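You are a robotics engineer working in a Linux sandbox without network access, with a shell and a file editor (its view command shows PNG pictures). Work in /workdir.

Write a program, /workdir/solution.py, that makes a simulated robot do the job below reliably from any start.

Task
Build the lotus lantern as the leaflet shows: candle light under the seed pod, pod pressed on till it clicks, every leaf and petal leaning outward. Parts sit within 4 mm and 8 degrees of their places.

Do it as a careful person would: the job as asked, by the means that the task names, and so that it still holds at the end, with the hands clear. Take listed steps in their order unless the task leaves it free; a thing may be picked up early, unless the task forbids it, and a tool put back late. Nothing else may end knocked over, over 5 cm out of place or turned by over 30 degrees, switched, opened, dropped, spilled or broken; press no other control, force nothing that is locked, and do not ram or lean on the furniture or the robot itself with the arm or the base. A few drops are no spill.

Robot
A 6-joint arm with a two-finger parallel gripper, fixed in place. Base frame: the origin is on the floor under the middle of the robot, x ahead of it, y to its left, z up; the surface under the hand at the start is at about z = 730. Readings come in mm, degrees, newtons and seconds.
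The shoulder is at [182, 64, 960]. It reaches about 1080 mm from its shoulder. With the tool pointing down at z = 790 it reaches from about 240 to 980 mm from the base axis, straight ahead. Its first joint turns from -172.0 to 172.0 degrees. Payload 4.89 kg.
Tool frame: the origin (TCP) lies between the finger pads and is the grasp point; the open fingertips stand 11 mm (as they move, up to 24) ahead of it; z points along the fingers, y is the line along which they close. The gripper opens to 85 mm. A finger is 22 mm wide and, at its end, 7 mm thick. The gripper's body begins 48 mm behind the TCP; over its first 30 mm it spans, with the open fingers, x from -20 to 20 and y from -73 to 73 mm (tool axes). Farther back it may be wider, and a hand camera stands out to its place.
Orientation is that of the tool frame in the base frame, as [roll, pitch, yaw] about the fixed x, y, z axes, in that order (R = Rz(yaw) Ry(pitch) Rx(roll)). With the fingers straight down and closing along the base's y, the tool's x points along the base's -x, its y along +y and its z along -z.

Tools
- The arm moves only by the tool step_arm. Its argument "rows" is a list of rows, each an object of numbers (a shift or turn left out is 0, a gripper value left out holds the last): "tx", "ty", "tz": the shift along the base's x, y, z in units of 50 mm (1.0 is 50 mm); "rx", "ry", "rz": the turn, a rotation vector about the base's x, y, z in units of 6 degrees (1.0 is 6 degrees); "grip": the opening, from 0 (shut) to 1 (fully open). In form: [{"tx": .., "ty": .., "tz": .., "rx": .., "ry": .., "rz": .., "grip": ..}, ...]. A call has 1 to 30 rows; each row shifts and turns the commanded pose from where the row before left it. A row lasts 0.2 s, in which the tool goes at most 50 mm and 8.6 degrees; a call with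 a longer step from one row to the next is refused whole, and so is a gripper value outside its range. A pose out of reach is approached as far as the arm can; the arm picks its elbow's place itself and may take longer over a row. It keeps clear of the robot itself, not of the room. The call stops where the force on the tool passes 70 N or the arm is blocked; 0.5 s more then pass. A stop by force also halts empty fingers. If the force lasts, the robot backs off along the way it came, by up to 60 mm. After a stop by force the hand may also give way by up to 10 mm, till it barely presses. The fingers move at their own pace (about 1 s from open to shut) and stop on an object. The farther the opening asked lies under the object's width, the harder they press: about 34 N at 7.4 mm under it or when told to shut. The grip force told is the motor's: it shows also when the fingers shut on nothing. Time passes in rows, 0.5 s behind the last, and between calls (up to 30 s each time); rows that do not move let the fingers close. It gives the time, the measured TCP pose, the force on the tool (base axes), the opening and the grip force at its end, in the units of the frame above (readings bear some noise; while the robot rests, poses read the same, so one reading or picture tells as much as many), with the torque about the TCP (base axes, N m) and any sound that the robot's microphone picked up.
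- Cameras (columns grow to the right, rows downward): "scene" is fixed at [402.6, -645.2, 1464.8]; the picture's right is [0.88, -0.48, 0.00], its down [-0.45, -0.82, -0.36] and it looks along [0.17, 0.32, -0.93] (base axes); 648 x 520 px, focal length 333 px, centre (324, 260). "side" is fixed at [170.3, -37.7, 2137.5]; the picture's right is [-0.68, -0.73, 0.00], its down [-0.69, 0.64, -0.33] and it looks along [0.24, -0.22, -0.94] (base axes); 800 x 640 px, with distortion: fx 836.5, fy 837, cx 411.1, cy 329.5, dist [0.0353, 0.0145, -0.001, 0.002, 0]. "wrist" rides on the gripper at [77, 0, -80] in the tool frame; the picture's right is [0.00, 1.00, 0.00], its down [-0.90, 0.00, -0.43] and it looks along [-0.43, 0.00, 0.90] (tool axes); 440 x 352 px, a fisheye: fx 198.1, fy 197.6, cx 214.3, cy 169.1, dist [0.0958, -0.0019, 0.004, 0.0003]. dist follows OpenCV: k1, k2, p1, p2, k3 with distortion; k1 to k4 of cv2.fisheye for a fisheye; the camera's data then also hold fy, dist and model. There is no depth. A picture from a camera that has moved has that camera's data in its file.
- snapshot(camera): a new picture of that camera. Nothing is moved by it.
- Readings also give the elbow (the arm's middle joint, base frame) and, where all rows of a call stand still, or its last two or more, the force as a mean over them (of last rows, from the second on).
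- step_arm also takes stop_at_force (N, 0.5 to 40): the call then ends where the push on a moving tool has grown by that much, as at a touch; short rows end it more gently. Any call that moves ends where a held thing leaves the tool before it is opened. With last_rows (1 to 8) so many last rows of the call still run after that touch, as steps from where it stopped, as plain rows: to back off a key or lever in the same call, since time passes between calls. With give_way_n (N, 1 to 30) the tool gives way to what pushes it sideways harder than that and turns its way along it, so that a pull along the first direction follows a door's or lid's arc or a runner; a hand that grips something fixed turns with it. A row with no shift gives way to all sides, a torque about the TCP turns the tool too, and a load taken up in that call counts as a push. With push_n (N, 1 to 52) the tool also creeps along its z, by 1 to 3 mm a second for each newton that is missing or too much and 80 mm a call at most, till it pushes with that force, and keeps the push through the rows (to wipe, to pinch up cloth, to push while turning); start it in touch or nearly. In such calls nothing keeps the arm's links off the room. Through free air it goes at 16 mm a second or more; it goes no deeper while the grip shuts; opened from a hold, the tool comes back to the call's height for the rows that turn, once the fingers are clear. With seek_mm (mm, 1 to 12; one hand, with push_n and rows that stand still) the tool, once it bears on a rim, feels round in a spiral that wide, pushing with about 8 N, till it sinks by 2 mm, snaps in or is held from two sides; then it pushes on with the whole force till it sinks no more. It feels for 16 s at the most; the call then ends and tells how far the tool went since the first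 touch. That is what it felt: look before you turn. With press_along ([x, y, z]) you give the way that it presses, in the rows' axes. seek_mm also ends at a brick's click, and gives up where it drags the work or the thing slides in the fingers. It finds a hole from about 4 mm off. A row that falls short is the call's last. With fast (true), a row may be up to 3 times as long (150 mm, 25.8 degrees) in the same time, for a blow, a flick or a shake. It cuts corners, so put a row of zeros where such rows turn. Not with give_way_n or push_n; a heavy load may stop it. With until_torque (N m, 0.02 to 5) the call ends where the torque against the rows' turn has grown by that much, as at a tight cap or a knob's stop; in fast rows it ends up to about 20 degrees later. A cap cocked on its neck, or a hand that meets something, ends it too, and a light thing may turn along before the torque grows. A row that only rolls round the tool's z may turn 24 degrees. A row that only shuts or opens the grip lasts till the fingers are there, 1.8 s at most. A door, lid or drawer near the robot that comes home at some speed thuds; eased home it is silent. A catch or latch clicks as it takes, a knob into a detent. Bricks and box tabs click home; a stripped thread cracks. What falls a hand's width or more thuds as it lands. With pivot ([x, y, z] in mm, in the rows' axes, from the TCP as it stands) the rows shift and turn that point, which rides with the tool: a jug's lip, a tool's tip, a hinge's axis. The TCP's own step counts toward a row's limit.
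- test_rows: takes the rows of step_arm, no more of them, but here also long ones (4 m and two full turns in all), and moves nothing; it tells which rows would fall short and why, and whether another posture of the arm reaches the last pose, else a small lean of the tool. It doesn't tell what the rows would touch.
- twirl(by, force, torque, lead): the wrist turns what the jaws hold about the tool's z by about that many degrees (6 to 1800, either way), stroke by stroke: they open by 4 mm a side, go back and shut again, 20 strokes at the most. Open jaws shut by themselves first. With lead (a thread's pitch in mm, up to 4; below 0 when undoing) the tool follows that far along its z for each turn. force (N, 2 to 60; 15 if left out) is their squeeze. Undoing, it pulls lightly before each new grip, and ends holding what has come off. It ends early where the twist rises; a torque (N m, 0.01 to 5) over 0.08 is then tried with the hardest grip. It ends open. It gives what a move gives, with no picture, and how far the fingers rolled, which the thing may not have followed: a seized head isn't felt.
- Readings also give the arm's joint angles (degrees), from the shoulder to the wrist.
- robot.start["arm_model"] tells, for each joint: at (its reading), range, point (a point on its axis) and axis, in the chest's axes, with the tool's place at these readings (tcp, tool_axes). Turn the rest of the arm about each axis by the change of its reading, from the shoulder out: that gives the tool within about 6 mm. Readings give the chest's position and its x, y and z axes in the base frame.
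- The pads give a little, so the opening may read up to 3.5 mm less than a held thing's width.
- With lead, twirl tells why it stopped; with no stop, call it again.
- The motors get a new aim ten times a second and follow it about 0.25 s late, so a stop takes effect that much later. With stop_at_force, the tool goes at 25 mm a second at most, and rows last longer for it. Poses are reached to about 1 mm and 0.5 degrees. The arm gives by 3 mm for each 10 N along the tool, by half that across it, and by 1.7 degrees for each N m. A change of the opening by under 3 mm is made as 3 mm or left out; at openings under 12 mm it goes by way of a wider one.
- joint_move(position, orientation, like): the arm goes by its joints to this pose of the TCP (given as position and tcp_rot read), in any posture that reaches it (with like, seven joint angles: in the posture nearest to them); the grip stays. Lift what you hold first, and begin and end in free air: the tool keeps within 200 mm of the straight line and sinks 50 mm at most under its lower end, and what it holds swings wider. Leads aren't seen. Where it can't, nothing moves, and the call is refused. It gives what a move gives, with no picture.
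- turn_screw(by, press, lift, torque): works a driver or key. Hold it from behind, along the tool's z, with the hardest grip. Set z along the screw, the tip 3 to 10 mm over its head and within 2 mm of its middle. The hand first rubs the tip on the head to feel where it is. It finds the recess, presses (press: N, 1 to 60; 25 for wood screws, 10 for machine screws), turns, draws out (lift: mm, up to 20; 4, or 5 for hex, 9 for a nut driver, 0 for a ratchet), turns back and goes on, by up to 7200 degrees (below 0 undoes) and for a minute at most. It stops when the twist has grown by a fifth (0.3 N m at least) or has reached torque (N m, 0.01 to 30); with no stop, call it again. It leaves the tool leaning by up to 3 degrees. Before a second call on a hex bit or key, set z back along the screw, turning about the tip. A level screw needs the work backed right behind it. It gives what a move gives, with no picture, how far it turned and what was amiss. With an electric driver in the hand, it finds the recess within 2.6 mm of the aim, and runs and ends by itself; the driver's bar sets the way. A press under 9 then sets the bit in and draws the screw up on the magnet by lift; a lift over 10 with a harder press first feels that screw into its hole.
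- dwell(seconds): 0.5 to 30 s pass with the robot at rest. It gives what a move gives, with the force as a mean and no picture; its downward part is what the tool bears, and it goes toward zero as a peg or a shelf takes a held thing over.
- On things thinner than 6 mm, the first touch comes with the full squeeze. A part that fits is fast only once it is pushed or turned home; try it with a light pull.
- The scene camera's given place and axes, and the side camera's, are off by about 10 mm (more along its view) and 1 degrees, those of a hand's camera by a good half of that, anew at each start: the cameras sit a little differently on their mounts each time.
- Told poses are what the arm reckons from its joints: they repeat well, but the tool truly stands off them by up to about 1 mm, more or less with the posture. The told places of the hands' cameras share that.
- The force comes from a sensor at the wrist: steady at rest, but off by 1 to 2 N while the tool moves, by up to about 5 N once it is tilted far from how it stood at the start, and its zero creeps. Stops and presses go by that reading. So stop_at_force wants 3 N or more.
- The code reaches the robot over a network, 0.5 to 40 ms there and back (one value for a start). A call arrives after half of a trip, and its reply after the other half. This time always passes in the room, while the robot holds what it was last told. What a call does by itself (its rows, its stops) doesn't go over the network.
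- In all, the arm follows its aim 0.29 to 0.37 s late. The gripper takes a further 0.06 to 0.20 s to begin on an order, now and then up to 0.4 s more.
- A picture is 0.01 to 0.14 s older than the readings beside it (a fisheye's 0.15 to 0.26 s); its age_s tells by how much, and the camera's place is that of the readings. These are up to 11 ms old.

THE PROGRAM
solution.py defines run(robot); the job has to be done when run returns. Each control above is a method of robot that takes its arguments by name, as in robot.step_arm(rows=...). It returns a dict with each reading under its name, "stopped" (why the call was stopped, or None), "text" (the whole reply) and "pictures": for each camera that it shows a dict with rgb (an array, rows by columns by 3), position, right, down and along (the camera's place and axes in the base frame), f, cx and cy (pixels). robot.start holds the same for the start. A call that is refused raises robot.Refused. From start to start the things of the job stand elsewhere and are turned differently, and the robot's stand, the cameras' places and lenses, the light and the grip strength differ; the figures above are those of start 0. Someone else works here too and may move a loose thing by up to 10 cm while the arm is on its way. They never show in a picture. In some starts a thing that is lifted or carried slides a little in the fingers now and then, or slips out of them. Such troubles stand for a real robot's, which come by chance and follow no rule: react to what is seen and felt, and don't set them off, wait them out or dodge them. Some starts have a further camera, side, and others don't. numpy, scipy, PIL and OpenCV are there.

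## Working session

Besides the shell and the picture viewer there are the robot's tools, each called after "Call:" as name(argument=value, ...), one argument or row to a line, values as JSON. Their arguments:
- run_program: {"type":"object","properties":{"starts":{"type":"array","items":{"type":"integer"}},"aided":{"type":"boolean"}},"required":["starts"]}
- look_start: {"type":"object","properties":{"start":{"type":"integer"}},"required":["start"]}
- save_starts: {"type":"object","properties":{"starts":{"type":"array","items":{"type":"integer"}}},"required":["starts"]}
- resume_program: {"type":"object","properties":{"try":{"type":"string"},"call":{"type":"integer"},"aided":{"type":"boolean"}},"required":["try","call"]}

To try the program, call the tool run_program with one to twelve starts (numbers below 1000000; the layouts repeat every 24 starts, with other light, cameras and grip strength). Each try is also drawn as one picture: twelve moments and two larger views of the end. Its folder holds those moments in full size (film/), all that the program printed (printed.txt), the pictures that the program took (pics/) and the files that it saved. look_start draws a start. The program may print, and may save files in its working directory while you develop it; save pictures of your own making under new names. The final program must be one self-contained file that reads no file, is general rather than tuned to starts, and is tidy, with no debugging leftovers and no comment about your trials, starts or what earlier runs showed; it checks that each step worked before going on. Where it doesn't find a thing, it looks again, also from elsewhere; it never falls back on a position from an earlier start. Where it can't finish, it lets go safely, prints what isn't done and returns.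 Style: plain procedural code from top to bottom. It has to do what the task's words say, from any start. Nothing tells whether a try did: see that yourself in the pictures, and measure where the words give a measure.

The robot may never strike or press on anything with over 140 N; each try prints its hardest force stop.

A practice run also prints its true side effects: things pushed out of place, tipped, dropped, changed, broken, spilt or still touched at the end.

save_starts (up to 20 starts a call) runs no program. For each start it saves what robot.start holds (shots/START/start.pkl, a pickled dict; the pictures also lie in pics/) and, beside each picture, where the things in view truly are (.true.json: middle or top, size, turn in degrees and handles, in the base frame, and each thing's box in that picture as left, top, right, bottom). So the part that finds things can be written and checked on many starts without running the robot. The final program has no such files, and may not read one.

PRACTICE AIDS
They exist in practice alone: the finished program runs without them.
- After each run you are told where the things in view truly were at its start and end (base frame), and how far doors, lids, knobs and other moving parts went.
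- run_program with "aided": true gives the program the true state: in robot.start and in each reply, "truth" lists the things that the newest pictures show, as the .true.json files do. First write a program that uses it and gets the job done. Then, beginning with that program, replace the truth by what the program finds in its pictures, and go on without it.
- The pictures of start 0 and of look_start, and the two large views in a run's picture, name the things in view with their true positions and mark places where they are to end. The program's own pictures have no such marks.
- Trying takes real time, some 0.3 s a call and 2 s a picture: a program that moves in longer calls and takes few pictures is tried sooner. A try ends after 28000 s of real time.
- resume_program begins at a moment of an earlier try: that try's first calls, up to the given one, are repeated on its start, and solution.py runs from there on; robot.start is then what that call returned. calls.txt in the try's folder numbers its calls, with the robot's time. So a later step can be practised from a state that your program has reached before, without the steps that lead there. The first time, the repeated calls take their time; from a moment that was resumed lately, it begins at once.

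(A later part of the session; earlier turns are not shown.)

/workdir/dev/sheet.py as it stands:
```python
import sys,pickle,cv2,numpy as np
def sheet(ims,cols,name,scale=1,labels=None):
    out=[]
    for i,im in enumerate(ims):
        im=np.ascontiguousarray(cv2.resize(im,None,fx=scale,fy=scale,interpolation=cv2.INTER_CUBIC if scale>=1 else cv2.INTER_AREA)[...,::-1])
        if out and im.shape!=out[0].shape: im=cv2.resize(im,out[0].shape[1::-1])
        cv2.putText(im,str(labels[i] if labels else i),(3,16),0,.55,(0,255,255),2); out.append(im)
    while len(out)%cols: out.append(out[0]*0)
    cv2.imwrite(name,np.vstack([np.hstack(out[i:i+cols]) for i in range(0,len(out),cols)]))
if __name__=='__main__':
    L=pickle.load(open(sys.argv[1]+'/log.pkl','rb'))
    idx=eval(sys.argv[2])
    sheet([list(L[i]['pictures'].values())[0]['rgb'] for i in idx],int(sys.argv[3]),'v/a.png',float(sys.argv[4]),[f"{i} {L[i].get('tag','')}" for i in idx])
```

```bash
cd /workdir && cat src/e_find.py
```

```text
# ---------------------------------------------------------------- finding things

WOOD = np.array([140.0, 106.0, 78.0])  # the bench's colour in neutral light
TINTS = {"green": (-0.7, 1.0, -0.3), "pink": (0.6, -1.2, 0.6), "white": (-0.6, 0.0, 1.0),
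         "candle": (0.7, -1.2, 0.3), "pod": (0.0, 0.7, -0.9)}


def measure_wood(job, views):
    """The bench's colour around the base; all other colours are judged against it."""
    spots = apply(job["base"], np.vstack([circle(radius, 0, 90) for radius in range(110, 300, 20)]))
    colours = [sample(view["rgb"], project(view, spots))[sample(view["clear"], project(view, spots)) > 0] for view in views]
    job["wood"] = np.median(tones(np.vstack(colours)), axis=0)
    job["balance"] = (WOOD / np.median(np.vstack(colours), axis=0)).astype(np.float32)


def read_colours(job, view):
    """Adds a map for each colour: 100 where the picture has it, -100 where it hasn't, 0 where it can't tell."""
    magenta, blue, light = np.moveaxis(tones(cv2.GaussianBlur(view["rgb"], (0, 0), 0.6)) - job["wood"], -1, 0)
    wood = ramp(np.abs(magenta), 0.16, 0.08) * ramp(np.abs(blue), 0.26, 0.16) * ramp(light, -0.9, -0.6)
    bench = light[wood * view["clear"] > 0.9]
    light = light - (np.percentile(bench, 45) if len(bench) > 2000 else 0)
    pale = ramp(blue, 0.13, 0.26) * ramp(np.abs(magenta - 0.05), 0.3, 0.15) * ramp(light, -0.65, -0.35)
    shares = {"green": ramp(magenta - 0.5 * light, -0.5, -0.9) * ramp(blue - 0.5 * magenta, 0.35, 0.5),
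              "pink": ramp(magenta, 0.11, 0.24) * ramp(blue, -0.35, -0.15) * ramp(light, -1.0, -0.7),
              "white": pale * ramp(np.abs(magenta - 0.05), 0.2, 0.1) * ramp(light, -0.35, -0.05),
              "yellow": ramp(magenta, -0.12, -0.25) * ramp(blue - 0.5 * magenta, 0.36, 0.24) * ramp(light, -1.0, -0.7),
              "red": ramp(magenta, 0.2, 0.4) * ramp(blue, -0.03, -0.15),
              "dark": ramp(light, -0.3, -0.7) * ramp(np.abs(magenta), 0.4, 0.2),
              "board": 0.5 + wood * np.clip(light - 0.1, -0.5, 0.5), "wood": wood, "pale": pale,
              "edge": cv2.blur(ramp(cv2.morphologyEx(light, cv2.MORPH_GRADIENT, np.ones((3, 3))), 0.04, 0.16), (3, 3))}
    view["maps"] = {name: ((200 * share - 100) * view["clear"]).astype(np.int16) for name, share in shares.items()}
    return view


def motions(steps):
    """Many motions at once, each from a shift and a rotation vector."""
    poses = np.tile(np.eye(4), (len(steps), 1, 1))
    poses[:, :3, :3] = Rotation.from_rotvec(steps[:, 3:], degrees=True).as_matrix()
    poses[:, :3, 3] = steps[:, :3]
    return poses


def apply_all(poses, points):
    return points @ np.swapaxes(poses[..., :3, :3], -1, -2) + poses[..., None, :3, 3]


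def best_views(views, point, count):
    """The pictures that show a place nearest and most freely."""
    around = point + circle(28, 0, 8)
    worth = np.array([sample(view["clear"], project(view, around)).mean() ** 2
                      / np.linalg.norm(view["pose"][:3, 3] - point) for view in views])
    return [views[k] for k in np.argsort(-worth)[:min(count, max(3, np.sum(worth > 0.3 * worth.max())))]]


def likeness(views, shape, poses):
    """For each pose, how well the thing's pattern of colours lies on the pictures: 1 at the best."""
    total, pattern = np.zeros(len(poses)), shape["pattern"]
    for colour, weight, points in pattern:
        points = apply_all(poses, points).astype(np.float32)
        for view in views:
            total += weight * sample(view["maps"][colour], project(view, points)).mean(1)
    return total / (100 * max(len(views), 1) * sum(abs(weight) for _, weight, _ in pattern))


def oddness(shape, poses):
    """How unlikely it is that a part rests like that: sunk into the bench, above it, or far from its usual lie."""
    lowest = apply_all(poses, np.vstack([hull[::1 + len(hull) // 16] for hull in shape["hulls"]]))[..., 2].min(1) - TABLE
    upright = np.maximum(poses[:, 2, :3] @ shape["rest"][2, :3], poses[:, 2, 2])
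    return ramp(lowest, -1, -40) + 0.04 * ramp(lowest, 2, 12) + ramp(lowest, 16, 200) + 0.08 * ramp(upright, 1, 0)


def search(views, shape, poses, spread, keep, resting=False):
    """Improves the most likely of the poses by ever smaller random steps. Gives poses and scores, the best first."""
    chance = np.random.default_rng(1)

    def rate(trials):
        return likeness(views, shape, trials) - (oddness(shape, trials) if resting else 0)

    scores, marks, chosen = rate(poses), apply_all(poses, shape["cloud"][::len(shape["cloud"]) // 8]), []
    for _ in range(keep):
        chosen.append(scores.argmax())
        scores[np.abs(marks - marks[chosen[-1]]).max((1, 2)) < 8 * spread[0]] -= 9
    poses = poses[chosen]
    for size in 0.8 ** np.arange(10):
        steps = chance.normal(size=(24, 6)) * spread * size
        steps = np.vstack([steps, -steps])
        centres = np.array([shift(*apply(pose, shape["centre"])) for pose in poses])
        trials = centres[:, None] @ motions(steps) @ (inverse(centres) @ poses)[:, None]
        order = np.argsort(-rate(trials.reshape(-1, 4, 4)).reshape(keep, -1), axis=1)
        poses = centres @ motions(np.array([.35, .25, .17, .13, .1]) @ steps[order[:, :5]]) @ inverse(centres) @ poses
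    scores = rate(poses)
    return poses[np.argsort(-scores)], np.sort(scores)[::-1]


def level_poses(frame, xs, ys, angles):
    return frame @ motions(grid(xs, ys, [0], [0], [0], angles))


def thing(kind, pose, **more):
    cloud = apply(pose, SHAPES[kind]["cloud"])
    return {"kind": kind, "pose": pose, "cloud": cloud, "tree": cKDTree(cloud),
            "centre": apply(pose, SHAPES[kind]["centre"]), **more}


def find_bench(job, views):
    """The frame of the work place: at the base, with x toward the leaflet. Tells how well the leaflet is seen."""
    poses = np.vstack([level_poses(job["base"] @ turn(z=angle), np.arange(100, 320, 12), np.arange(-120, 121, 30), [0])
                       for angle in range(0, 360, 6)])
    poses, scores = search(views, SHAPES["leaflet"], poses, (5, 12, 0, 0, 0, 2), 3)
    job["bench"] = shift(*job["base"][:3, 3]) @ turn(z=heading(poses[0][:3, 0]))
    job["fixtures"] = [thing("leaflet", poses[0])]
    return scores[0]


def find_fixtures(job, views):
    """The leaflet, the one of the kit beside it, and the three racks."""
    leaflet = job["fixtures"][0]["pose"]
    racks = level_poses(job["bench"], np.arange(-100, 101, 7), np.arange(-420, 421, 10), np.arange(-12, 13, 4))
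    beside = level_poses(leaflet, [0], np.r_[-900:-440:15, 440:900:15], [0])
    job["fixtures"] = []
    for kind, poses in (("leaflet", leaflet[None]), ("leaflet", beside),
                        ("pink rack", racks), ("white rack", racks), ("green rack", racks)):
        for other in job["fixtures"][2:]:
            poses = poses[other["tree"].query(poses[:, :3, 3], distance_upper_bound=25)[0] > 25]
        scores = np.zeros(len(poses))
        strips = np.round(apply(inverse(job["bench"]), poses[:, :3, 3])[:, 1] / 100)
        for strip in np.unique(strips):
            within = strips == strip
            scores[within] = likeness(best_views(views, poses[within, :3, 3].mean(0), 5), SHAPES[kind], poses[within])
        poses = poses[np.argsort(-scores)[:100]]
        poses, scores = search(best_views(views, poses[0][:3, 3], 8), SHAPES[kind], poses, (3, 4, 0, 0, 0, 1.2), 4)
        job["fixtures"].append(thing(kind, poses[0], score=scores[0]))


def find_table(job, views):
    """The bare places on the bench, and the stretch of the bench that they span."""
    cells = apply(job["bench"], grid(np.arange(-560, 480, 8), np.arange(-680, 600, 8), [0])).astype(np.float32)
    job["bare"] = cKDTree(cells[chart(views, cells, ["wood"])[0] > 0.2])
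    job["table"] = Delaunay(cv2.convexHull(job["bare"].data[:, :2].astype(np.float32))[:, 0])


def silhouette(view, corners, pitch):
    """Points along the outline of a convex body in a picture, with the ways along it and out of it."""
    ends = corners[cv2.convexHull(project(view, corners).astype(np.float32), returnPoints=False)[:, 0]]
    ways = np.roll(ends, -1, 0) - ends
    lengths = np.linalg.norm(ways, axis=1)
    marks = np.arange(pitch / 2, lengths.sum(), pitch)
    side = np.searchsorted(np.cumsum(lengths), marks)
    points = ends[side] + unit(ways[side]) * (marks - (np.cumsum(lengths) - lengths)[side])[:, None]
    outward = unit(np.cross(ways[side], points - view["pose"][:3, 3]))
    return points, unit(ways[side]), outward * np.sign(((points - corners.mean(0)) * outward).sum(1))[:, None]


def unhidden(view, points, others):
    """Which of the points no other thing hides from the camera; others is a tree of those things' points."""
    clear = sample(view["clear"], project(view, points)) > 0
    if others is None:
        return clear
    rays = points[:, None] + unit(view["pose"][:3, 3] - points)[:, None] * np.arange(4, 100, 4.0)[:, None]
    return clear & np.isinf(others.query(rays, distance_upper_bound=2.8)[0]).all(1)


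def edges(job, view, kind, pose, reach, others):
    """A part's edges in a picture: model points, their rates, how far off they are seen, weights, and their sort."""
    shape, camera = SHAPES[kind], apply(inverse(pose), view["pose"][:3, 3])
    if kind in RINGS:
        tab = shape["tab"] * (np.sign(camera[0]), 1, 1)
        blade = cv2.convexHull(project(view, apply(pose, shape["rim"][0])).astype(np.float32))
        free = [cv2.pointPolygonTest(blade, pixel, True) < -2 for pixel in project(view, apply(pose, tab[0]))]
        lines = {"tab": tab[:, (tab[2] @ unit(camera) < 0.15) & free], "rim": shape["rim"], "rib": shape["rib"]}
        lines = {sort: (apply(pose, each[0]), *each[1:] @ pose[:3, :3].T) for sort, each in lines.items()}
    else:
        lines = {"solid": silhouette(view, apply(pose, shape["hulls"][0]), 3.5)}
    points, tangents, outward = (np.vstack(each) for each in zip(*lines.values()))
    sorts = np.repeat(list(lines), [len(each[0]) for each in lines.values()])
    pixels, normals, rates = cross_lines(view, points, tangents, outward)
    scale = np.linalg.norm(rates, axis=1)
    shown = unhidden(view, points, others) & ((rates * outward).sum(1) > 0.3 * scale)
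    offsets, wire = np.arange(-reach, reach + 0.1, 0.25), (WIRE * scale * (sorts == "rim"))[:, None]

    def colours(extra):
        return profiles(view, pixels, normals, offsets + extra) * job["balance"]

    inner, outer = colours(-wire - 0.6) - colours(-wire + 0.6), colours(wire - 0.6) - colours(wire + 0.6)
    paler = np.maximum(outer @ TINTS["white"], 0)
    left, right = colours(-1.3), colours(1.3)
    scores = {"solid": inner @ TINTS[kind],
              "tab": np.linalg.norm(outer, axis=2) * 0.4 + paler,
              "rim": np.linalg.norm(outer, axis=2) * 0.3 + paler if kind == "white" else inner @ TINTS[kind] + 0.3 * paler,
              "rib": 0.4 * (np.linalg.norm(2 * colours(0) - left - right, axis=2) - np.linalg.norm(left - right, axis=2))}
    scores = np.select([(sorts == sort)[:, None] for sort in scores], list(scores.values()))
    misses, strength = peaks(scores * (1 - 0.35 * (offsets / reach) ** 2), offsets)
    misses -= np.where(sorts == "rim", -0.29 if kind == "white" else 0.07, 0.08 * (sorts == "tab"))
    return [each[shown] for each in (points, rates, misses, ramp(strength, 3, 10), sorts)]


def refine(job, views, kind, pose, others=None, reaches=(3.0, 2.0, 1.5, 1.5), prior=None):
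    """Fits a part's edges to the pictures. Gives its pose and the share of its edges that are seen where they belong."""
    held, moved = np.diag([.1, .1, .1, .1, .1, .1]) if prior is None else prior, np.zeros(6)
    for reach in reaches:
        found = [edges(job, view, kind, pose, reach, others) for view in views]
        points, rates, misses, weights, sorts = (np.concatenate(each) for each in zip(*found))
        centre = apply(pose, SHAPES[kind]["centre"])
        rows = motion_rows(points, rates, centre)
        step = solve(rows, misses, weights, 0.25 * reach, held, -held @ moved)
        pose, moved = nudge(pose, centre, step), moved + step
    agreed = weights * ramp(np.abs(misses - rows @ step), 0.9, 0.4)
    return pose, agreed.sum() / max(len(agreed), (35 if kind in RINGS else 15) * min(len(views), 3))


def without(views, things, colours):
    """The pictures with what the things cover taken out of some of their colour maps."""
    hulls = [apply(each["pose"], hull) for each in things for hull in SHAPES[each["kind"]]["hulls"]]
    rest = []
    for view in views:
        mask = np.zeros_like(view["clear"])
        for hull in hulls:
            if ((hull - view["pose"][:3, 3]) @ view["pose"][:3, 2]).min() > 0:
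                cv2.fillConvexPoly(mask, cv2.convexHull(np.round(project(view, hull)).astype(np.int32)), 1)
        mask = cv2.dilate(mask, np.ones((3, 3))) > 0
        maps = {colour: np.where(mask, np.int16(-10), view["maps"][colour]) for colour in colours if mask.any()}
        rest.append(dict(view, maps=view["maps"] | maps))
    return rest


def tree_near(things, point, reach):
    clouds = [other["cloud"][np.abs(other["cloud"] - point).max(1) < reach] for other in things]
    return cKDTree(np.vstack(clouds + [np.zeros(3)]), balanced_tree=False)


def lying_poses(kind, place, count, scatter=4.0):
    """Random ways for a part to lie or stand with its middle near a place."""
    shape, chance = SHAPES[kind], np.random.default_rng(2)
    if kind in RINGS:
        ways = [(shape["rest"], 4), (shape["rest"], 20), (shape["rest"], 20), (shape["rest"], 45), (np.eye(4), 3),
                (turn(x=180) @ turn(y=90 - shape["lean"] * 0.7), 20)]
    else:
        ways = [(np.eye(4), 0), (turn(y=90), 5)]
    poses = []
    for attitude, wobble in ways:
        steps = chance.normal(size=(count, 6)) * (1, 1, 1.5, 0, 0, 0) * scatter
        steps[:, 5] = np.arange(count) * 360 / count
        poses.append(motions(steps) @ motions(chance.normal(size=(count, 6)) * (0, 0, 0, wobble, wobble, 0)) @ attitude)
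    return shift(*place) @ np.vstack(poses) @ shift(*-shape["centre"])


def chart(views, cells, colours):
    """For each colour, how much the pictures agree that the places have it: from -1 (not, or unseen) to 1."""
    sums, weights = -25, 0.25
    for view in views:
        pixels = project(view, cells)
        weight = np.minimum(330 / np.linalg.norm(cells - view["pose"][:3, 3].astype(np.float32), axis=-1), 1) ** 3
        sums = sums + weight * np.array([sample(view["maps"][colour], pixels) for colour in colours])
        weights = weights + weight * sample(view["clear"], pixels)
    return sums / (100 * weights)


def fit_part(job, views, kind, place, others):
    """The best pose for a part near a place, and its merit: its likeness plus the share of its edges that are seen."""
    shape = SHAPES[kind]
    poses, scores = search(views[:4], shape, lying_poses(kind, place, 300, 7.0), (2.5, 2.5, 2.5, 8, 8, 8), 6, True)
    centre = apply(poses[0], shape["centre"])
    poses = np.vstack([poses, lying_poses(kind, centre, 200, 2.5)])
    poses, scores = search(views, shape, poses, (1.5, 1.5, 1.5, 6, 6, 6), 5, True)
    fits = [refine(job, views, kind, pose, others) for pose in poses[scores > scores[0] - 0.08][:4]]
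    poses, qualities = (np.array(each) for each in zip(*fits))
    merits = likeness(views, shape, poses) - oddness(shape, poses) + qualities
    return poses[merits.argmax()], merits.max()


def find_parts(job, views, known, middle, half):
    """Adds to the known parts those that the pictures show besides, in a rectangle about a place on the bench."""
    axes = [np.arange(-h, h + 1, 6.0) for h in half] + [np.arange(6, 90, 11.0)]
    frame = shift(*middle[:2], TABLE) @ turn(z=heading(job["bench"][:3, 0]))
    cells = apply(frame, grid(*axes)).astype(np.float32).reshape(*map(len, axes), 3)
    possible = job["table"].find_simplex(cells[..., :2]) >= 0
    for leaflet in job["fixtures"][:2]:
        x, y, _ = np.moveaxis(apply(inverse(leaflet["pose"] @ turn(y=LEAFLET_LEAN)), cells), -1, 0)
        possible &= (x < -3 - 10 * (cells[..., 2] > TABLE + 20)) | (np.abs(y) > LEAFLET_HALF_WIDTH)
    parts = list(known)
    for least in (1.1, 0.8):
        for kind, count in COUNTS.items():
            wanted, found = count - sum(part["kind"] == kind for part in parts), []
            if wanted <= 0:
                continue
            colour = SHAPES[kind]["pattern"][0][0]
            hints = without(views, parts + job["fixtures"][:2] * (kind == "white"), [colour])
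            shares = cv2.GaussianBlur(chart(hints, cells, [colour])[0], (0, 0), SHAPES[kind]["width"] / 30)
            shares[~possible] = -1
            trials = 0
            while shares.max() > -0.3 and trials < 2 * wanted + 3 and (least < 1 or len(found) < wanted):
                place = cells[np.unravel_index(shares.argmax(), shares.shape)].astype(float)
                shares[np.linalg.norm((cells - place) * (1, 1, 0.7), axis=-1) < 20] = -1
                near = without(best_views(views, place, 6), parts + found, [colour, "pale", "edge"])
                if chart(near, place + circle(6, 0, 6), [colour]).mean() > -0.05:
                    trials += 1
                    pose, merit = fit_part(job, near, kind, place, tree_near(parts + found + job["fixtures"], place, 130))
                    TRIALS.append((kind, place, merit))
                    if merit > least:
                        found.append(thing(kind, pose, merit=merit))
            parts += sorted(found, key=lambda part: -part["merit"])[:wanted]
    return parts
TRIALS = []
```

```bash
cd /workdir && cat src/f_plan.py dev/lab.py dev/t20.py dev/t21.py
```

```text
# ---------------------------------------------------------------- keeping clear

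CAMERA_BALLS = np.array([(82.0, 0.0, -92.0), (50.0, 0.0, -105.0)])
ROOM = 4.0  # the least angle to keep from a joint's limit
TIGHT = 0.8  # the least room for the fingers


def hand_gap(tool, width, cloud):
    """How near the hand comes to the points; its upper parts are taken as a little larger than they are."""
    points = (cloud - tool[:3, 3]) @ tool[:3, :3]
    points = points[(points[:, 2] < finger_tip(width) + 15) & (np.abs(points[:, 1]) < 90)]
    least = min(np.linalg.norm(points - ball, axis=1).min(initial=49) - 34 for ball in CAMERA_BALLS)
    across, flat = np.abs(points[:, 0]), np.c_[np.abs(points[:, 1]), points[:, 2]]
    for (half, outline), extra in zip(hand_pieces(width), (0, 0, 1.5, 0, 3)):
        near = (across < half + 15) & (np.abs(flat - outline.mean(0)) < np.ptp(outline, axis=0) / 2 + 18).all(1)
        if near.any():
            normals = unit(np.roll(outline, -1, 0) - outline)[:, ::-1] * (-1, 1)
            beside = (flat[near] @ normals.T - (outline * normals).sum(1)).max(1)
            least = min(least, np.maximum(beside, across[near] - half).min() - extra)
    return least


def finger_ends(tools, widths):
    """Points on the ends of both fingers, for each tool pose with its opening."""
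    spots = grid([-11, 0, 11], [0, 7.5], [0]) + np.stack([0 * widths, widths / 2, finger_tip(widths)], -1)[..., None, :]
    return apply_all(tools, np.concatenate([spots, spots * (1, -1, 1)], -2))


def body_height(tools):
    """How high the hand's body and camera are above the bench."""
    body = np.vstack([grid([-38, 38], [-42, 42], [-63]), grid([-14, 14], [-65, 65], [-28])])
    return np.minimum(apply_all(tools, body)[..., 2].min(-1), apply_all(tools, CAMERA_BALLS)[..., 2].min(-1) - 32) - TABLE


def arm_room(job, tools):
    """The arm's room at tool poses: to its joints' limits in degrees, or to the bench and tall things in mm."""
    _, room, bends = posture(tools)
    links = np.concatenate([bends, apply_all(tools, np.array([(0.0, 0.0, -170.0)]))], -2)
    spots = np.concatenate([links[..., 1:, :] + share * (links[..., :-1, :] - links[..., 1:, :]) for share in (0, .2, .5)], -2)
    away = np.minimum(job["tall"].query(spots, distance_upper_bound=110)[0], spots[..., 2] - TABLE - 25)
    return np.minimum(room, away.min(-1) - 68)


def everything(job):
    return job["fixtures"] + [thing("base", job["base"])] + job["parts"]


def note_tall_things(job):
    """What the arm has to pass over or round. The other kit's place, in front of its leaflet, counts as taken."""
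    theirs = apply(job["fixtures"][1]["pose"], block((-400, -110, 0), (0, 110, 240), 20.0))
    cloud = np.vstack([each["cloud"][::5] for each in everything(job)] + [theirs])
    job["tall"] = cKDTree(cloud[cloud[:, 2] > TABLE + 25])


def cloud_near(things, point, reach):
    cloud = np.vstack([each["cloud"] for each in things] + [np.zeros((0, 3))])
    away = np.linalg.norm(cloud - point, axis=1)
    return cloud[(away < reach) & ((away < 110) | (cloud[:, 2] > TABLE + 20))]


def lantern(job, places):
    """Parts as they sit in the lantern, for (kind, number) of their places."""
    return [thing(kind, job["base"] @ seat(kind, number) @ turn(y=SAG * (kind in RINGS)), seat=number)
            for kind, number in places]


def lying_on(part, others):
    """Those of the others that the part would meet if it were lifted."""
    tree = cKDTree(part["cloud"][:, :2])
    above = []
    for other in others:
        away, nearest = tree.query(other["cloud"][:, :2], distance_upper_bound=2.0)
        close = np.isfinite(away)
        if np.sum(other["cloud"][close, 2] > part["cloud"][nearest[close], 2] + 1) > max(4, 0.5 * close.sum()):
            above.append(other)
    return above


# ---------------------------------------------------------------- choosing a grip

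def grip_family(point, width, flaw, rolls, skews, offsets, depths):
    """Ways to close on a part at a point: tool poses in the part's frame, the width there, and how poor each is."""
    tilt, side, roll, skew, offset, depth = grid(np.arange(-172, 181, 8), [0, 180], rolls, skews, offsets, depths).T
    naught, axes = np.zeros(len(tilt)), np.eye(6)
    ahead = finger_tip(width) - depth - np.abs(np.sin(np.radians(roll))) * width / 2
    tools = (shift(*point) @ motions(np.outer(180 - tilt, axes[4])) @ motions(np.outer(roll, axes[3]))
             @ motions(np.c_[offset, naught, -ahead, naught, naught, side + skew]))
    hold = np.clip(10 - np.abs(offset), 2.5, depth)
    poor = flaw + 6 / hold + 1 / depth + 0.05 * np.abs(offset) + (roll ** 2 + skew ** 2) * width / 8000 + 0.4 * (side > 0)
    return tools, naught + width, poor


def possible_grips(kind):
    """Grips that are good for fitting a part (petals: rim to rim, where they are widest), and all that will carry it."""
    point, width = SHAPES[kind]["grip"], SHAPES[kind]["width"]
    if kind in RINGS:
        families = [grip_family(point, width, 0, [0, -7, 7], [0], [0, -2, 2, -4, 4, -5.5, 5.5, -7, 7], [2.5, 3.3, 4.2, 5.5, 7]),
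                    grip_family(point, width, 0.5, np.arange(-24, 25, 8), [0, -18, 18], [0, -7, 7, -14, 14], [1.2, 2.5, 5])]
        families += [grip_family(z * UP, 2 * TAB[1], 0.5, np.arange(-30, 31, 15), [0], [0], [2.5, 4, 6]) for z in (1, 7, 13)]
    else:
        families = [grip_family(point, width, 0, [0], [0], [0, -5, 5], [6, 10, 15])]
    return {"fit": families[0], "carry": [np.concatenate(each) for each in zip(*families)]}


def grip_costs(job, tools, widths, obstacles):
    """How awkward tool poses are for the arm; infinite where they can't be taken or the fingers' ends have no room."""
    costs, widths = np.full(tools.shape[:-2], np.inf), np.broadcast_to(widths, tools.shape[:-2])
    lean = np.degrees(np.arccos(np.clip(-tools[..., 2, 2], -1, 1)))
    fit = lean < 62
    fit[fit] = (finger_ends(tools[fit], widths[fit])[..., 2].min(-1) > TABLE) & (body_height(tools[fit]) > 4)
    for spare, rise in ((1, 0), (2, 5), (2, 11)):
        ends = finger_ends(tools[fit], widths[fit] + spare) + rise * UP
        fit[fit] = np.isinf(obstacles.query(ends, distance_upper_bound=1.7)[0]).all(-1)
    room = arm_room(job, tools[fit])
    costs[fit] = np.where(room > ROOM, (lean[fit] / 45) ** 3 + 1.5 * ramp(room, 20, ROOM), np.inf)
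    return costs


def way_off(tool):
    """The way up that keeps a part in the middle between the open fingers."""
    return unit(UP - tool[2, 1] * tool[:3, 1])


def hand_room(tool, width, own, around):
    """The room for the hand to come, close on a part and lift it (or the reverse), and the best opening for that."""
    room = 5.0
    for rise in (0, 15, 35, 60):
        room = min(room, hand_gap(shift(z=rise) @ tool, width, around))
        if room < TIGHT:
            return room, None
    openings = width + np.array([3.5, 6.0, 10.0, 15.0])
    rooms = [min(hand_gap(tool, opening, around) + 1.2, 1.2 * hand_gap(tool, opening, own)) for opening in openings]
    opening, room = openings[np.argmax(rooms)], min(room, max(rooms))
    for rise in (12, 35):
        lifted = shift(*rise * way_off(tool)) @ tool
        room = min(room, hand_gap(lifted, opening, around) + 1.2, 1.2 * hand_gap(lifted, opening, own))
    return room, opening


def crowding(room):
    return np.where(room < TIGHT, np.inf, 5 * ramp(room, 5, TIGHT) ** 3)


def apart(tools, tool):
    """About how far the hand's parts lie from each other in two poses."""
    return np.linalg.norm((tools - tool)[..., :3, :] * (40, 40, 40, 1), axis=(-1, -2))


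def choose_grip(job, part, purpose, goals, around):
    """The best way to take a part that also lets it be set down at one of the goal poses, or None."""
    kind, poses = part["kind"], part["pose"][None]
    around = [each for each in around if each is not part]
    if not len(goals) or lying_on(part, [each for each in around if each["kind"] in COUNTS]):
        return None
    if kind not in RINGS:
        spins = np.arange(0, 180, 15) if abs(poses[0, 2, 2]) > 0.95 else [heading(poses[0, 2])]
        poses = level_poses(poses[0], [0], [0], spins)
    grips, widths, poor = GRIPS[kind][purpose]
    takes = poses[:, None] @ grips
    take_costs = grip_costs(job, takes, widths, tree_near(around, part["centre"], 100)) + poor
    usable = np.argsort(take_costs.min(0))[:min(1000, np.isfinite(take_costs).any(0).sum())]
    if not len(usable):
        return None
    grips, widths, tools = grips[usable], widths[usable], (takes[:, usable], goals[:, None] @ grips[usable])
    costs = (take_costs[:, usable] + sum(3 * (apart(tools[0], failed) < 15) for failed in job["failed"]),
             grip_costs(job, tools[1], widths, tree_near(around, goals[0, :3, 3], 230)))
    # The room at both ends is worked out only for the grips that still look best; it also tells about their neighbours.
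    extras, openings, clouds = [np.zeros_like(cost) for cost in costs], ({}, {}), {}
    while len(openings[0]) + len(openings[1]) < 700:
        sums = costs[0] + extras[0], costs[1] + extras[1]
        totals = sums[0].min(0) + sums[1].min(0)
        grip = totals.argmin()
        if np.isinf(totals[grip]):
            break
        ends = [(each[:, grip].argmin(), grip) for each in sums]
        if ends[0] in openings[0] and ends[1] in openings[1]:
            return {"tool": tools[0][ends[0]], "width": widths[grip], "opening": openings[0][ends[0]],
                    "held": inverse(grips[grip]), "purpose": purpose, "cost": totals[grip]}
        end = int(ends[0] in openings[0])
        row, tool = ends[end][0], tools[end][ends[end]]
        if (end, row) not in clouds:
            own = apply((poses, goals)[end][row], SHAPES[kind]["cloud"])
            clouds[end, row] = own, cloud_near(around, tool[:3, 3], 210)
        room, openings[end][ends[end]] = hand_room(tool, widths[grip], *clouds[end, row])
        similar = crowding(room + 0.3 * (apart(tools[end][row], tool) + np.abs(widths - widths[grip])))
        similar[[other for at, other in openings[end] if at == row and other != grip]] = 0
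        extras[end][row] = np.maximum(extras[end][row], similar)
    return None


def choose_goal(job, goals, extras=0.0):
    """The goal pose at which the part in the hand is best set down, with the opening to let it go, or None."""
    kind, held = job["load"]
    tools, around, best = goals @ inverse(held), everything(job), (np.inf, None)
    room = arm_room(job, tools)
    costs = extras + np.where((room > ROOM - 2) & (body_height(tools) > 0), 1.5 * ramp(room, 20, ROOM), np.inf)
    costs += np.linalg.norm(goals[:, :3, 3] - job["tool"][:3, 3], axis=1) / 150
    costs += np.abs(posture(tools)[0][:, 5] - posture(job["tool"])[0][5]) / 400
    for number in np.argsort(costs):
        if costs[number] < best[0]:
            clouds = apply(goals[number], SHAPES[kind]["cloud"]), cloud_near(around, tools[number, :3, 3], 210)
            room, opening = hand_room(tools[number], job["width"], *clouds)
            if costs[number] + crowding(room + 1.2) < best[0]:
                best = costs[number] + crowding(room + 1.2), (number, opening or job["width"] + 3.5)
    return best[1]


def bare_places(job, part, count):
    """Free spots on the bench near a part, well within reach and away from the lantern."""
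    cells = job["bare"].data[::3]
    cells = cells[job["bare"].query_ball_point(cells, 70, return_length=True) > 170]
    others = cKDTree(np.vstack([each["cloud"][::3, :2] for each in everything(job) if each is not part]))
    room, reach = others.query(cells[:, :2])[0], np.linalg.norm(cells[:, :2] - AXIS[:2], axis=1)
    costs = np.linalg.norm(cells - part["centre"], axis=1) + 12 * np.maximum(90 - room, 0) + 6 * np.maximum(np.abs(reach - 590) - 150, 0)
    costs[(room < 60) | (np.linalg.norm(cells - job["base"][:3, 3], axis=1) < 230)] = np.inf
    places = []
    while len(places) < count and np.isfinite(costs).any():
        places.append(np.r_[cells[costs.argmin(), :2], TABLE])
        costs[np.linalg.norm(cells - places[-1], axis=1) < 80] = np.inf
    return places


def resting_poses(kind, places, attitude):
    """Poses in which a part rests at the places, turned every way."""
    shape = SHAPES[kind]
    lowest = apply(attitude, shape["cloud"])[:, 2].min()
    attitude = shift(*-apply(attitude, shape["centre"])[:2], -lowest) @ attitude
    return np.reshape([level_poses(shift(*place), [0], [0], np.arange(0, 360, 30)) for place in places], (-1, 4, 4)) @ attitude


GRIPS = {kind: possible_grips(kind) for kind in COUNTS}
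import sys,pickle,glob,time,os; sys.path.insert(0,'/workdir/dev')
os.environ['OPENBLAS_NUM_THREADS']='1'
from sheet import sheet
for f in sorted(glob.glob('/workdir/src/*.py')): exec(compile(open(f).read(),f,'exec'))
np.set_printoptions(precision=2,suppress=True,linewidth=170); cv2.setNumThreads(1)
def survey(n):
    d=glob.glob(f'/workdir/runs/00[78]_start{n}')[0]; L=pickle.load(open(d+'/log.pkl','rb')); s=pickle.load(open(d+'/start.pkl','rb'))
    job={}; s.setdefault('text',''); take_reading(job,s); job['eye']=inverse(job['tool'])@make_view(s['pictures']['wrist'])['pose']; V=[]
    for l in L[:-1]:
        take_reading(job,l['state']); v=make_view(l['pictures']['wrist']); v.update(tool=job['tool'],width=job['width'],tag=l['tag']); V.append(v)
    T={}
    for l in [s]+L:
        for t in l.get('truth') or []: T[(t['name'],)+tuple(t['centre'])]=t
    job['truth']=list(T.values()); job['start']=s
    return job,V
def overlay(v,sets,scale=3,crop=None,at=None):
    im=cv2.resize(v['rgb'],None,fx=scale,fy=scale,interpolation=cv2.INTER_CUBIC)
    for X,col in sets:
        u=(project(v,X)+.5)*scale-.5
        for a in u:
            if abs(a).max()<1e4: cv2.circle(im,(int(round(a[0])),int(round(a[1]))),1,col,-1)
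    if crop:
        c=u.mean(0) if at is None else project(v,np.array(at,float))*scale; im=cv2.getRectSubPix(im,crop,(float(int(c[0])),float(int(c[1]))))
    return im
def calibrated(n):
    job,V=survey(n); job['eye'],job['base']=pickle.load(open('/workdir/dev/cal.pkl','rb'))[n]
    for v in V: mount(job,v)
    return job,V
def true_parts(job):
    out=[]
    for t in job['truth']:
        k=t['name'].split()[0]; c=SHAPES[k]['cloud']; mid=(c.min(0)+c.max(0))/2
        out.append({'kind':k,'pose':shift(*t['centre'])@turn(z=t['yaw'])@turn(y=t['tilt'])@shift(*-mid),'t':t,'mid':mid})
    return out
def surveyed(n):
    job,V=calibrated(n); measure_wood(job,V[3:8]); [read_colours(job,v) for v in V]
    job['bench'],F=pickle.load(open('/workdir/dev/fix.pkl','rb'))[n]; job['fixtures']=[thing(*f) for f in F]; find_table(job,V)
    return job,V
def compare(job,parts):
    out=[]
    for t in true_parts(job):
        c=np.array(t['t']['centre']); P=[p for p in parts if p['kind']==t['kind']]
        if not P: out.append((t,None,np.full(5,99))); continue
        p=min(P,key=lambda p:np.linalg.norm(apply(p['pose'],t['mid'])-c)); R=p['pose']
        out.append((t,p,np.r_[apply(R,t['mid'])-c,((heading(R[:3,0])-t['t']['yaw']+180)%360-180)*abs(R[2,2]),np.degrees(np.arccos(R[2,2]))-t['t']['tilt']]))
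    return out
def wire(v,k,pose): return np.vstack([silhouette(v,apply(pose,SHAPES[k]['hulls'][-1]),3.5)[0]]+([apply(pose,SHAPES[k][z][0]) for z in('rim','rib')] if k in RINGS else []))
def world(n):
    f=f'/workdir/dev/world{n}.pkl'
    if not os.path.exists(f):
        job,V=surveyed(n); job.pop('start'); pickle.dump(job,open(f,'wb'))
    job=pickle.load(open(f,'rb')); job['fixtures']=[thing(t['kind'],t['pose']) for t in job['fixtures']]
    job['parts']=[thing(k,pose if k in RINGS else shift(*apply(pose,SHAPES[k]['centre'])[:2],730),merit=s) for k,pose,s,q in pickle.load(open(f'/workdir/dev/parts{n}.pkl','rb'))[0]]
    job['failed']=[]; note_tall_things(job); return job
def describe(job,p):
    c=apply(inverse(job['bench']),p['centre']); return '%s(%d,%d,z%d r%d roll%d)'%(p['kind'],*c,np.hypot(*(p['centre']-AXIS)[:2]),np.degrees(np.arcsin(p['pose'][2,1])))
from lab import *
for n in eval(sys.argv[1]):
    job=world(n); t=time.time(); log=[]; P=job['parts']; nd=0
    for p in P:
        kind=p['kind']; order=list(COUNTS); fixed=everything(job)[:6]
        built=lantern(job,[(k,i) for k in order[:order.index(kind)] for i in range(COUNTS[k])])
        goals=[job['base']@seat(kind,k) for k in range(COUNTS[kind])] if kind in RINGS else level_poses(job['base']@seat(kind,0),[0],[0],np.arange(0,360,30))
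        if choose_grip(job,p,'fit',goals,fixed+built): nd+=1; continue
        pl=bare_places(job,p,2); plan=choose_grip(job,p,'carry',resting_poses(kind,pl,SHAPES[kind]['rest']),fixed)
        log.append('%s%s%.0f'%(kind[0],'T' if plan['width']<20 else 'B',plan['cost']) if plan else 'NO%d '%len(pl)+describe(job,p))
    print(n,'t%.0f'%(time.time()-t),nd,' '.join(log))
from lab import *
job=world(2); order=list(COUNTS)
for kind in RINGS:
  built=lantern(job,[(k,i) for k in order[:order.index(kind)] for i in range(COUNTS[k])])
  for xy in ((-260,0),):
    c=apply(job['bench'],xy+(0,)); h=heading(c-AXIS); print(kind,xy,'r',np.hypot(*(c-AXIS)[:2]).round())
    for pose in about(c,turn(z=h))@resting_poses(kind,[c],SHAPES[kind]['rest'])[::2]:
        p=thing(kind,pose); row=[]
        for k in range(COUNTS[kind]):
            job['parts']=built+lantern(job,[(kind,i) for i in range(COUNTS[kind]) if i!=k]); note_tall_things(job)
            pl=choose_grip(job,p,'fit',(job['base']@seat(kind,k))[None],everything(job))
            if pl: g=inverse(pl['held']); row.append('%4.1f t%3d%s'%(pl['cost'],np.degrees(np.arctan2(g[0,2],-g[2,2])),'T' if g[0,0]>0 else ' '))
            else: row.append('   --     ')
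        print('   yaw %4d'%((heading(pose[:3,0])-h+180)%360-180),*row)
    if kind=='green': break
```

View /workdir/start0/pics/000_scene.png

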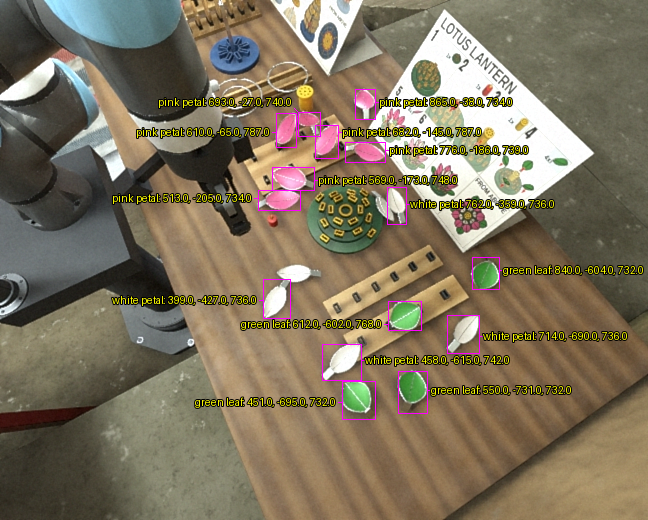

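View /workdir/start0/pics/000_wrist.png

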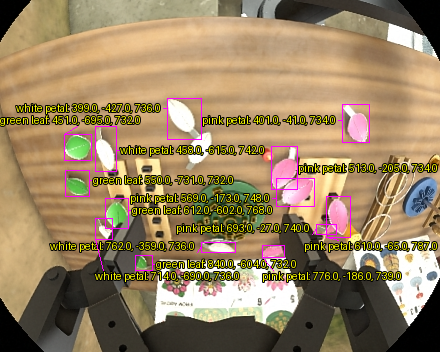

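```bash
cd /workdir && cat dev/e5.py dev/xcommon.py dev/t9.py dev/t13.py dev/t14.py dev/par.sh dev/sheet.py; ls runs | head -60; cat dev/e4.py
```

```text
BASES=[[612, -332], [384, 560], [708, -412], [624, -372], [628, -304], [700, -284], [664, -288], [672, -328], [600, -392], [644, -340], [644, -316], [248, 572], [656, -324], [656, -276], [668, -272], [608, -284], [696, -264], [608, -272], [664, -328], [724, -324], [644, -376], [588, -448], [376, 556], [684, -328]]
def coarse(v,c):
    ax=np.arange(-200,201,4.); G=grid(ax+c[0],ax+c[1],[745]).reshape(len(ax),len(ax),3)
    im=sample(v['rgb'],project(v,G)).astype(np.float32)
    L=np.log(im+8); gr=L[...,1]-L[...,0]; gb=L[...,1]-L[...,2]; seen=(im.sum(2)>60)
    m=((gr>np.median(gr[seen])+.3)&(gb>np.median(gb[seen])-.3)&(im.sum(2)>30)).astype(np.float32)
    k=np.hypot(*np.mgrid[-30:31,-30:31])*4; K=(k<88)/(k<88).sum()-((k>92)&(k<115))/((k>92)&(k<115)).sum()
    sc=cv2.filter2D(m,-1,K,borderType=0); return G[np.unravel_index(sc.argmax(),sc.shape)]
def vpose(job,point,dist,facing,off=12,lean=(0,0)):
    best=None
    for lx in (0,-10,10,-20,20,-30,30,40,-40):
        for ly in (0,-10,10,-20,20,-30,30,40,-40):
            T=shift(*point)@turn(lx+lean[0],ly+lean[1])@hand_pose((0,0,0),facing)@shift(-77+dist*np.sin(np.radians(off)),0,80-dist*np.cos(np.radians(off)))
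            if posture(T)[1]>4 and (best is None or np.hypot(lx,ly)<best[0]): best=(np.hypot(lx,ly),T)
def run(robot):
    job={'robot':robot}; take_reading(job,robot.start); job['aim']=job['tool']; n=int(os.getcwd().split('start')[-1])%24
    pickle.dump(robot.start,open('start.pkl','wb'))
    c=np.array(BASES[n]+[730.]); yaw=90*(n in (1,11,22))
    def view(tag,*a,**k):
        T=vpose(job,*a,**k)
        if T is None: say('no view',tag); return
        ok=go(job,T,rest=2); st(job,tag); snap(job,tag)
    h=heading(c-AXIS)
    view('high',c,435,h+180); c=coarse(make_view(LOG[-1]['pictures']['wrist']),c); c[2]=730
    F=shift(*c)@turn(z=yaw)
    for s in (-1,1): view('high',c+apply(turn(z=h),[0,s*150,0]),435,h+180)
    for f,l in ((-120,(0,0)),(-40,(22,0)),(0,(0,-25)),(40,(-22,0)),(120,(0,0))):
        view('base',c+[0,0,45],200,h+165+f,off=15,lean=apply(turn(z=yaw),l+(0,))[:2])
    for x,ys in ((-200,(-330,-110,110,330)),(-30,(360,180,-180,-360)),(130,(-330,-110,110,330))):
        for y in ys: view('survey',apply(F,[x,y,0]),300,yaw+180)
    go(job,hand_pose(apply(F,[-250,0,300]),yaw+180),rest=1); snap(job,'scene','scene')
    pickle.dump(LOG,open('log.pkl','wb'))


import os, pickle, time
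LOG=[]; OUT=open('out.txt','w') if 'runs' in os.getcwd() else None
def say(*a): print(*a,file=OUT,flush=True)
def st(job,tag=''):
    r=job['reply']; say(tag,r['time_s'],r['position'],r['tcp_rot'],'err',np.round(job['tool'][:3,3]-job['aim'][:3,3],1),job['force'],r['torque'],r['gripper_width'],r['grip_force'],(r['stopped'] or '')[:60],[l for l in r['text'].split('\n') if 'sound' in l or 'heard' in l or 'click' in l])
_tr=take_reading
def take_reading(job,reply):
    reply.setdefault('text',''); _tr(job,reply); job['reply']={k:v for k,v in reply.items() if k!='pictures'}
def snap(job,tag='',cam='wrist'):
    r=job['robot'].snapshot(camera=cam); r['tag']=tag; r['state']=job['reply']; LOG.append(r)
def go(job,goal,**k): return send(job,sweep(job['aim'],goal),**k)
def rel(job,x=0,y=0,z=0,step=10,**k): return move(job,shift(x,y,z)@job['aim'],step,**k)
from lab import *
old=pickle.load(open('/workdir/dev/cal.pkl','rb')); out={}
for n in range(24):
    job,V=survey(n); [mount(job,v) for v in V]; t=time.time()
    q=calibrate(job,V[3:8],first_base(job,V[3:8],np.r_[old[n][1][:2,3]+5,730])); e1=job['eye']; [mount(job,v) for v in V]
    W=[v for v in V if unit(v['pose'][:3,3]-job['base'][:3,3])[2]>.68]
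    q2=calibrate(job,W); d=inverse(e1)@job['eye']
    print(n,len(W),'%.2f %.2f'%(q,q2),d[:3,3],turn_between(np.eye(4),d),job['base'][:3,3],'%.1f'%(time.time()-t)); out[n]=(job['eye'],job['base'])
pickle.dump(out,open('/workdir/dev/cal.pkl','wb'))
from lab import *
out={}
for n in range(24):
    job,V=calibrated(n); t=time.time(); measure_wood(job,V[3:8]); [read_colours(job,v) for v in V]; t1=time.time()
    q=find_bench(job,V[:3]); t2=time.time(); find_fixtures(job,V); B=inverse(job['bench'])
    print(n,'%.2f %.0f'%(q,heading(job['bench'][:3,0])),' | '.join('%4.0f %4.0f %3.0f %.2f'%(*(B@f['pose'])[:2,3],heading((B@f['pose'])[:3,0]),f['score']) for f in job['fixtures']),'t %.1f %.1f %.1f'%(t1-t,t2-t1,time.time()-t2))
    out[n]=(job['bench'],[(f['kind'],f['pose']) for f in job['fixtures']])
pickle.dump(out,open('/workdir/dev/fix.pkl','wb'))
from lab import *
for n in eval(sys.argv[1]):
    job,V=surveyed(n); t=time.time(); TRIALS.clear()
    P=find_parts(job,V[3:],[],apply(job['bench'],[-30,-40,0]),(370,500))
    print(n,'t %.1f'%(time.time()-t),len(TRIALS),[sum(p['kind']==k for p in P) for k in COUNTS],'weak',[(p['kind'],round(float(p['merit']),2)) for p in P if p['merit']<1.12])
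    C=compare(job,P)
    for t,p,e in C:
        if abs(e[:3]).max()>2.5 or abs(e[3])>5 or abs(e[4])>3: print('   BAD',t['kind'],t['t']['centre'],t['t']['tilt'],e)
    pickle.dump(([(p['kind'],p['pose'],p['merit'],0) for p in P],[(t['kind'],e) for t,p,e in C],TRIALS),open(f'/workdir/dev/parts{n}.pkl','wb'))
#!/bin/bash
cd /workdir; python3 dev/$1 "range(0,12)" ${@:2} > /tmp/a.txt 2>&1 & python3 dev/$1 "range(12,24)" ${@:2} > /tmp/b.txt 2>&1; wait; cat /tmp/a.txt /tmp/b.txt
import sys,pickle,cv2,numpy as np
def sheet(ims,cols,name,scale=1,labels=None):
    out=[]
    for i,im in enumerate(ims):
        im=np.ascontiguousarray(cv2.resize(im,None,fx=scale,fy=scale,interpolation=cv2.INTER_CUBIC if scale>=1 else cv2.INTER_AREA)[...,::-1])
        if out and im.shape!=out[0].shape: im=cv2.resize(im,out[0].shape[1::-1])
        cv2.putText(im,str(labels[i] if labels else i),(3,16),0,.55,(0,255,255),2); out.append(im)
    while len(out)%cols: out.append(out[0]*0)
    cv2.imwrite(name,np.vstack([np.hstack(out[i:i+cols]) for i in range(0,len(out),cols)]))
if __name__=='__main__':
    L=pickle.load(open(sys.argv[1]+'/log.pkl','rb'))
    idx=eval(sys.argv[2])
    sheet([list(L[i]['pictures'].values())[0]['rgb'] for i in idx],int(sys.argv[3]),'v/a.png',float(sys.argv[4]),[f"{i} {L[i].get('tag','')}" for i in idx])
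003_start0
004_start0
005_start0
005_start24
005_start48
006_start120
006_start144
006_start168
006_start192
006_start216
006_start72
006_start96
007_start0
007_start1
007_start10
007_start11
007_start2
007_start3
007_start4
007_start5
007_start6
007_start7
007_start8
007_start9
008_start12
008_start13
008_start14
008_start15
008_start16
008_start17
008_start18
008_start19
008_start20
008_start21
008_start22
008_start23
PET={'green':(64,65.2,-1.8,56.3,.5),'pink':(39.3,85.5,3.7,54.7,.44),'white':(19.3,76,4.8,41,.44)}
def gp(kind):
    lam,Lc,nn,W,s=PET[kind]; return apply(shift(.5,0,26.5)@turn(y=lam),[nn,0,s*Lc])
def run(robot):
    job={'robot':robot}; take_reading(job,robot.start); job['aim']=job['tool']; n=int(os.getcwd().split('start')[-1])
    try: exp(job,robot,n)
    finally: pickle.dump(LOG,open('log.pkl','wb'))
def exp(job,robot,n):
    if n in (72,96):
        kind,sock=('pink',[582,-65.2]) if n==72 else ('green',[582,-601.5])
        P=shift(*sock,742)@turn(y=3); q=apply(P,gp(kind)); W=PET[kind][3]
        G=hand_pose(q,180,0)@shift(0,0,-10)
        go(job,shift(z=80)@G,opening=W+12); move(job,G,15,rest=2); st(job,'at'); snap(job,'pre')
        set_grip(job,W-3); st(job,'soft'); set_grip(job,W-6); st(job,'mid'); set_grip(job,0); st(job,'shut'); snap(job,'shut')
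        rel(job,z=8,step=4,rest=2); st(job,'lift'); rel(job,z=9,step=4,rest=2); st(job,'lift'); snap(job,'lift')
        for dx,dy in [(0,0),(0,.5),(0,-.5),(0,1),(0,-1),(1,0),(-1,0),(2,0),(-2,0),(0,1.5),(0,-1.5),(3,0),(0,2.2),(0,0)]:
            A=shift(dx,dy,0)@G
            move(job,shift(z=22)@A,10); move(job,shift(z=16)@A,3,rest=2); st(job,f'over {dx} {dy}')
            for z in (13,11.8,10):
                move(job,shift(z=z)@A,1.5,rest=2); st(job,f'   z{z}')
                if job['force'][2]>4.5: break
            move(job,shift(z=17)@A,3,rest=2); snap(job,f'{dx} {dy}')
        move(job,G,2,stop_at_force=5); st(job,'home'); set_grip(job,W+8); rel(job,z=60); snap(job,'left')
    if n in (120,144):
        for kind,o,yaw,tilt in (('green',[457.83,-734.43,732.19],100.8,43),('pink',[361.74,-78.24,732.5],45,58),('white',[399+50*np.cos(.593),-427+50*np.sin(.593),733],-146,72)):
            P=shift(*o)@turn(z=yaw)@turn(y=tilt); q=apply(P,gp(kind)); W=PET[kind][3]
            lean=0 if n==120 else 25
            G=hand_pose(q,yaw+180,-lean)
            if posture(G)[1]<3: G=G@turn(z=180)
            # finger's lowest corner 1.5 above the table
            d=(q[2]-731.5-11*np.sin(np.radians(lean)))/np.cos(np.radians(lean)); d=min(d,8); G=G@shift(0,0,d-(20.3 if W>50 else 22.8))
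            say(kind,q,d,posture(G)[:2])
            go(job,shift(z=90)@G,opening=W+12); move(job,shift(z=20)@G); move(job,G,8,rest=2); st(job,'at'); snap(job,'pre')
            set_grip(job,W-3); st(job,'soft'); set_grip(job,0); st(job,'shut'); snap(job,'shut')
            rel(job,z=20); rel(job,z=90,step=40,rest=2); st(job,'lift'); snap(job,'lift')
            H=inverse(G)@P
            for y2 in (0,90,180,270):
                A=shift(400,-545,730)@turn(z=y2)@inverse(H)
                if posture(A)[1]>10 and posture(A)[2][:,2].min()>830: break
            go(job,shift(z=110)@A); move(job,shift(z=12)@A,rest=3); st(job,'turned'); snap(job,'turned'); f0=job['force'][2]
            for z in (4,2.5,1,-.5,-2,-3.5,-5):
                move(job,shift(z=z)@A,3,rest=2); st(job,f'  z{z}')
                if z<0: snap(job,f'z{z}')
                if job['force'][2]-f0>9: break
            move(job,shift(z=110)@A); go(job,shift(z=100)@G); move(job,shift(z=6)@G); set_grip(job,W+12); rel(job,z=120,step=40)
    if n==168:
        say(robot.test_rows(rows=[{'tx':4},{'tx':10},{'rz':40}]))
        A=hand_pose([500,-330,950],150); go(job,A,rest=2); st(job,'A'); say(posture(job['tool'])[0],job['reply']['joint angles'])
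        for rep in range(2):
            for d in ((5,0,0),(-5,0,0),(0,5,0),(0,0,5),(0,0,5),(0,0,30),(0,0,1.2)):
                move(job,shift(*d)@A); move(job,A,rest=2*rep); st(job,f'from {d}')
        for k in range(8): rel(job,z=-2); st(job,'z')
        for k in range(8): rel(job,y=1.1); st(job,'y')
        for k in range(4): take_reading(job,robot.dwell(seconds=1)); st(job,'dwell')
        for k in range(4): rel(job,z=-4,step=1,stop_at_force=6); st(job,'guard')
        for k in range(4): rel(job,z=-4,step=1,give_way_n=3); st(job,'give')
        say(job['text'])
        go(job,hand_pose([500,-700,950],180)); say(rel(job,y=-200,step=30)); say(job['text']); st(job,'far')
        take_reading(job,robot.step_arm(rows=[{'ty':.8}]*5)); st(job,'back')
    if n==192:
        go(job,hand_pose([715.4,34.8,880],90),opening=64); move(job,hand_pose([715.4,34.8,786],90),15); set_grip(job,0); st(job,'shut')
        rel(job,z=140,step=40); go(job,hand_pose([629.9,-330,930],120)); move(job,hand_pose([629.9,-330,845],120),20); rel(job,z=-17,step=2); st(job,'down')
        for k in range(12):
            rel(job,z=-1.5,rest=2); st(job,'press')
            if job['force'][2]>34: break
        snap(job,'pressed')
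        for k in range(12):
            rel(job,z=2,rest=2); st(job,'pull')
            if job['force'][2]<-3 or job['tool'][2,3]>829: break
        set_grip(job,60); rel(job,z=70,step=30); snap(job,'placed')
    if n==216:
        go(job,hand_pose([474.1,-253.2,850],90),opening=40); move(job,hand_pose([474.1,-253.2,764],90),15); set_grip(job,0); rel(job,z=100,step=40)
        go(job,hand_pose([629.9,-330,860],120)); move(job,hand_pose([629.9,-330,820],120),15); rel(job,z=-20,step=2,stop_at_force=4); st(job,'candle'); set_grip(job,32); rel(job,z=100,step=30)
        go(job,hand_pose([715.4,34.8,900],90),opening=64); move(job,hand_pose([715.4,34.8,796],90),15); set_grip(job,0); st(job,'shut')
        rel(job,z=140,step=40); go(job,hand_pose([629.9,-330,940],120)); move(job,hand_pose([629.9,-330,855],120),20); rel(job,z=-25,step=2,stop_at_force=5); st(job,'down')
        set_grip(job,56); rel(job,z=40); snap(job,'set'); set_grip(job,0); move(job,hand_pose([629.9,-330,856],120))
        for k in range(16):
            rel(job,z=-1.5,rest=2); st(job,'press')
            if job['force'][2]>36: break
        rel(job,z=50); set_grip(job,56); move(job,hand_pose([629.9,-330,836],120)); set_grip(job,0)
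        for k in range(4):
            rel(job,z=1.5,rest=2); st(job,'pull')
            if job['force'][2]<-4: break
        set_grip(job,60); rel(job,z=70,step=30); snap(job,'placed')
```

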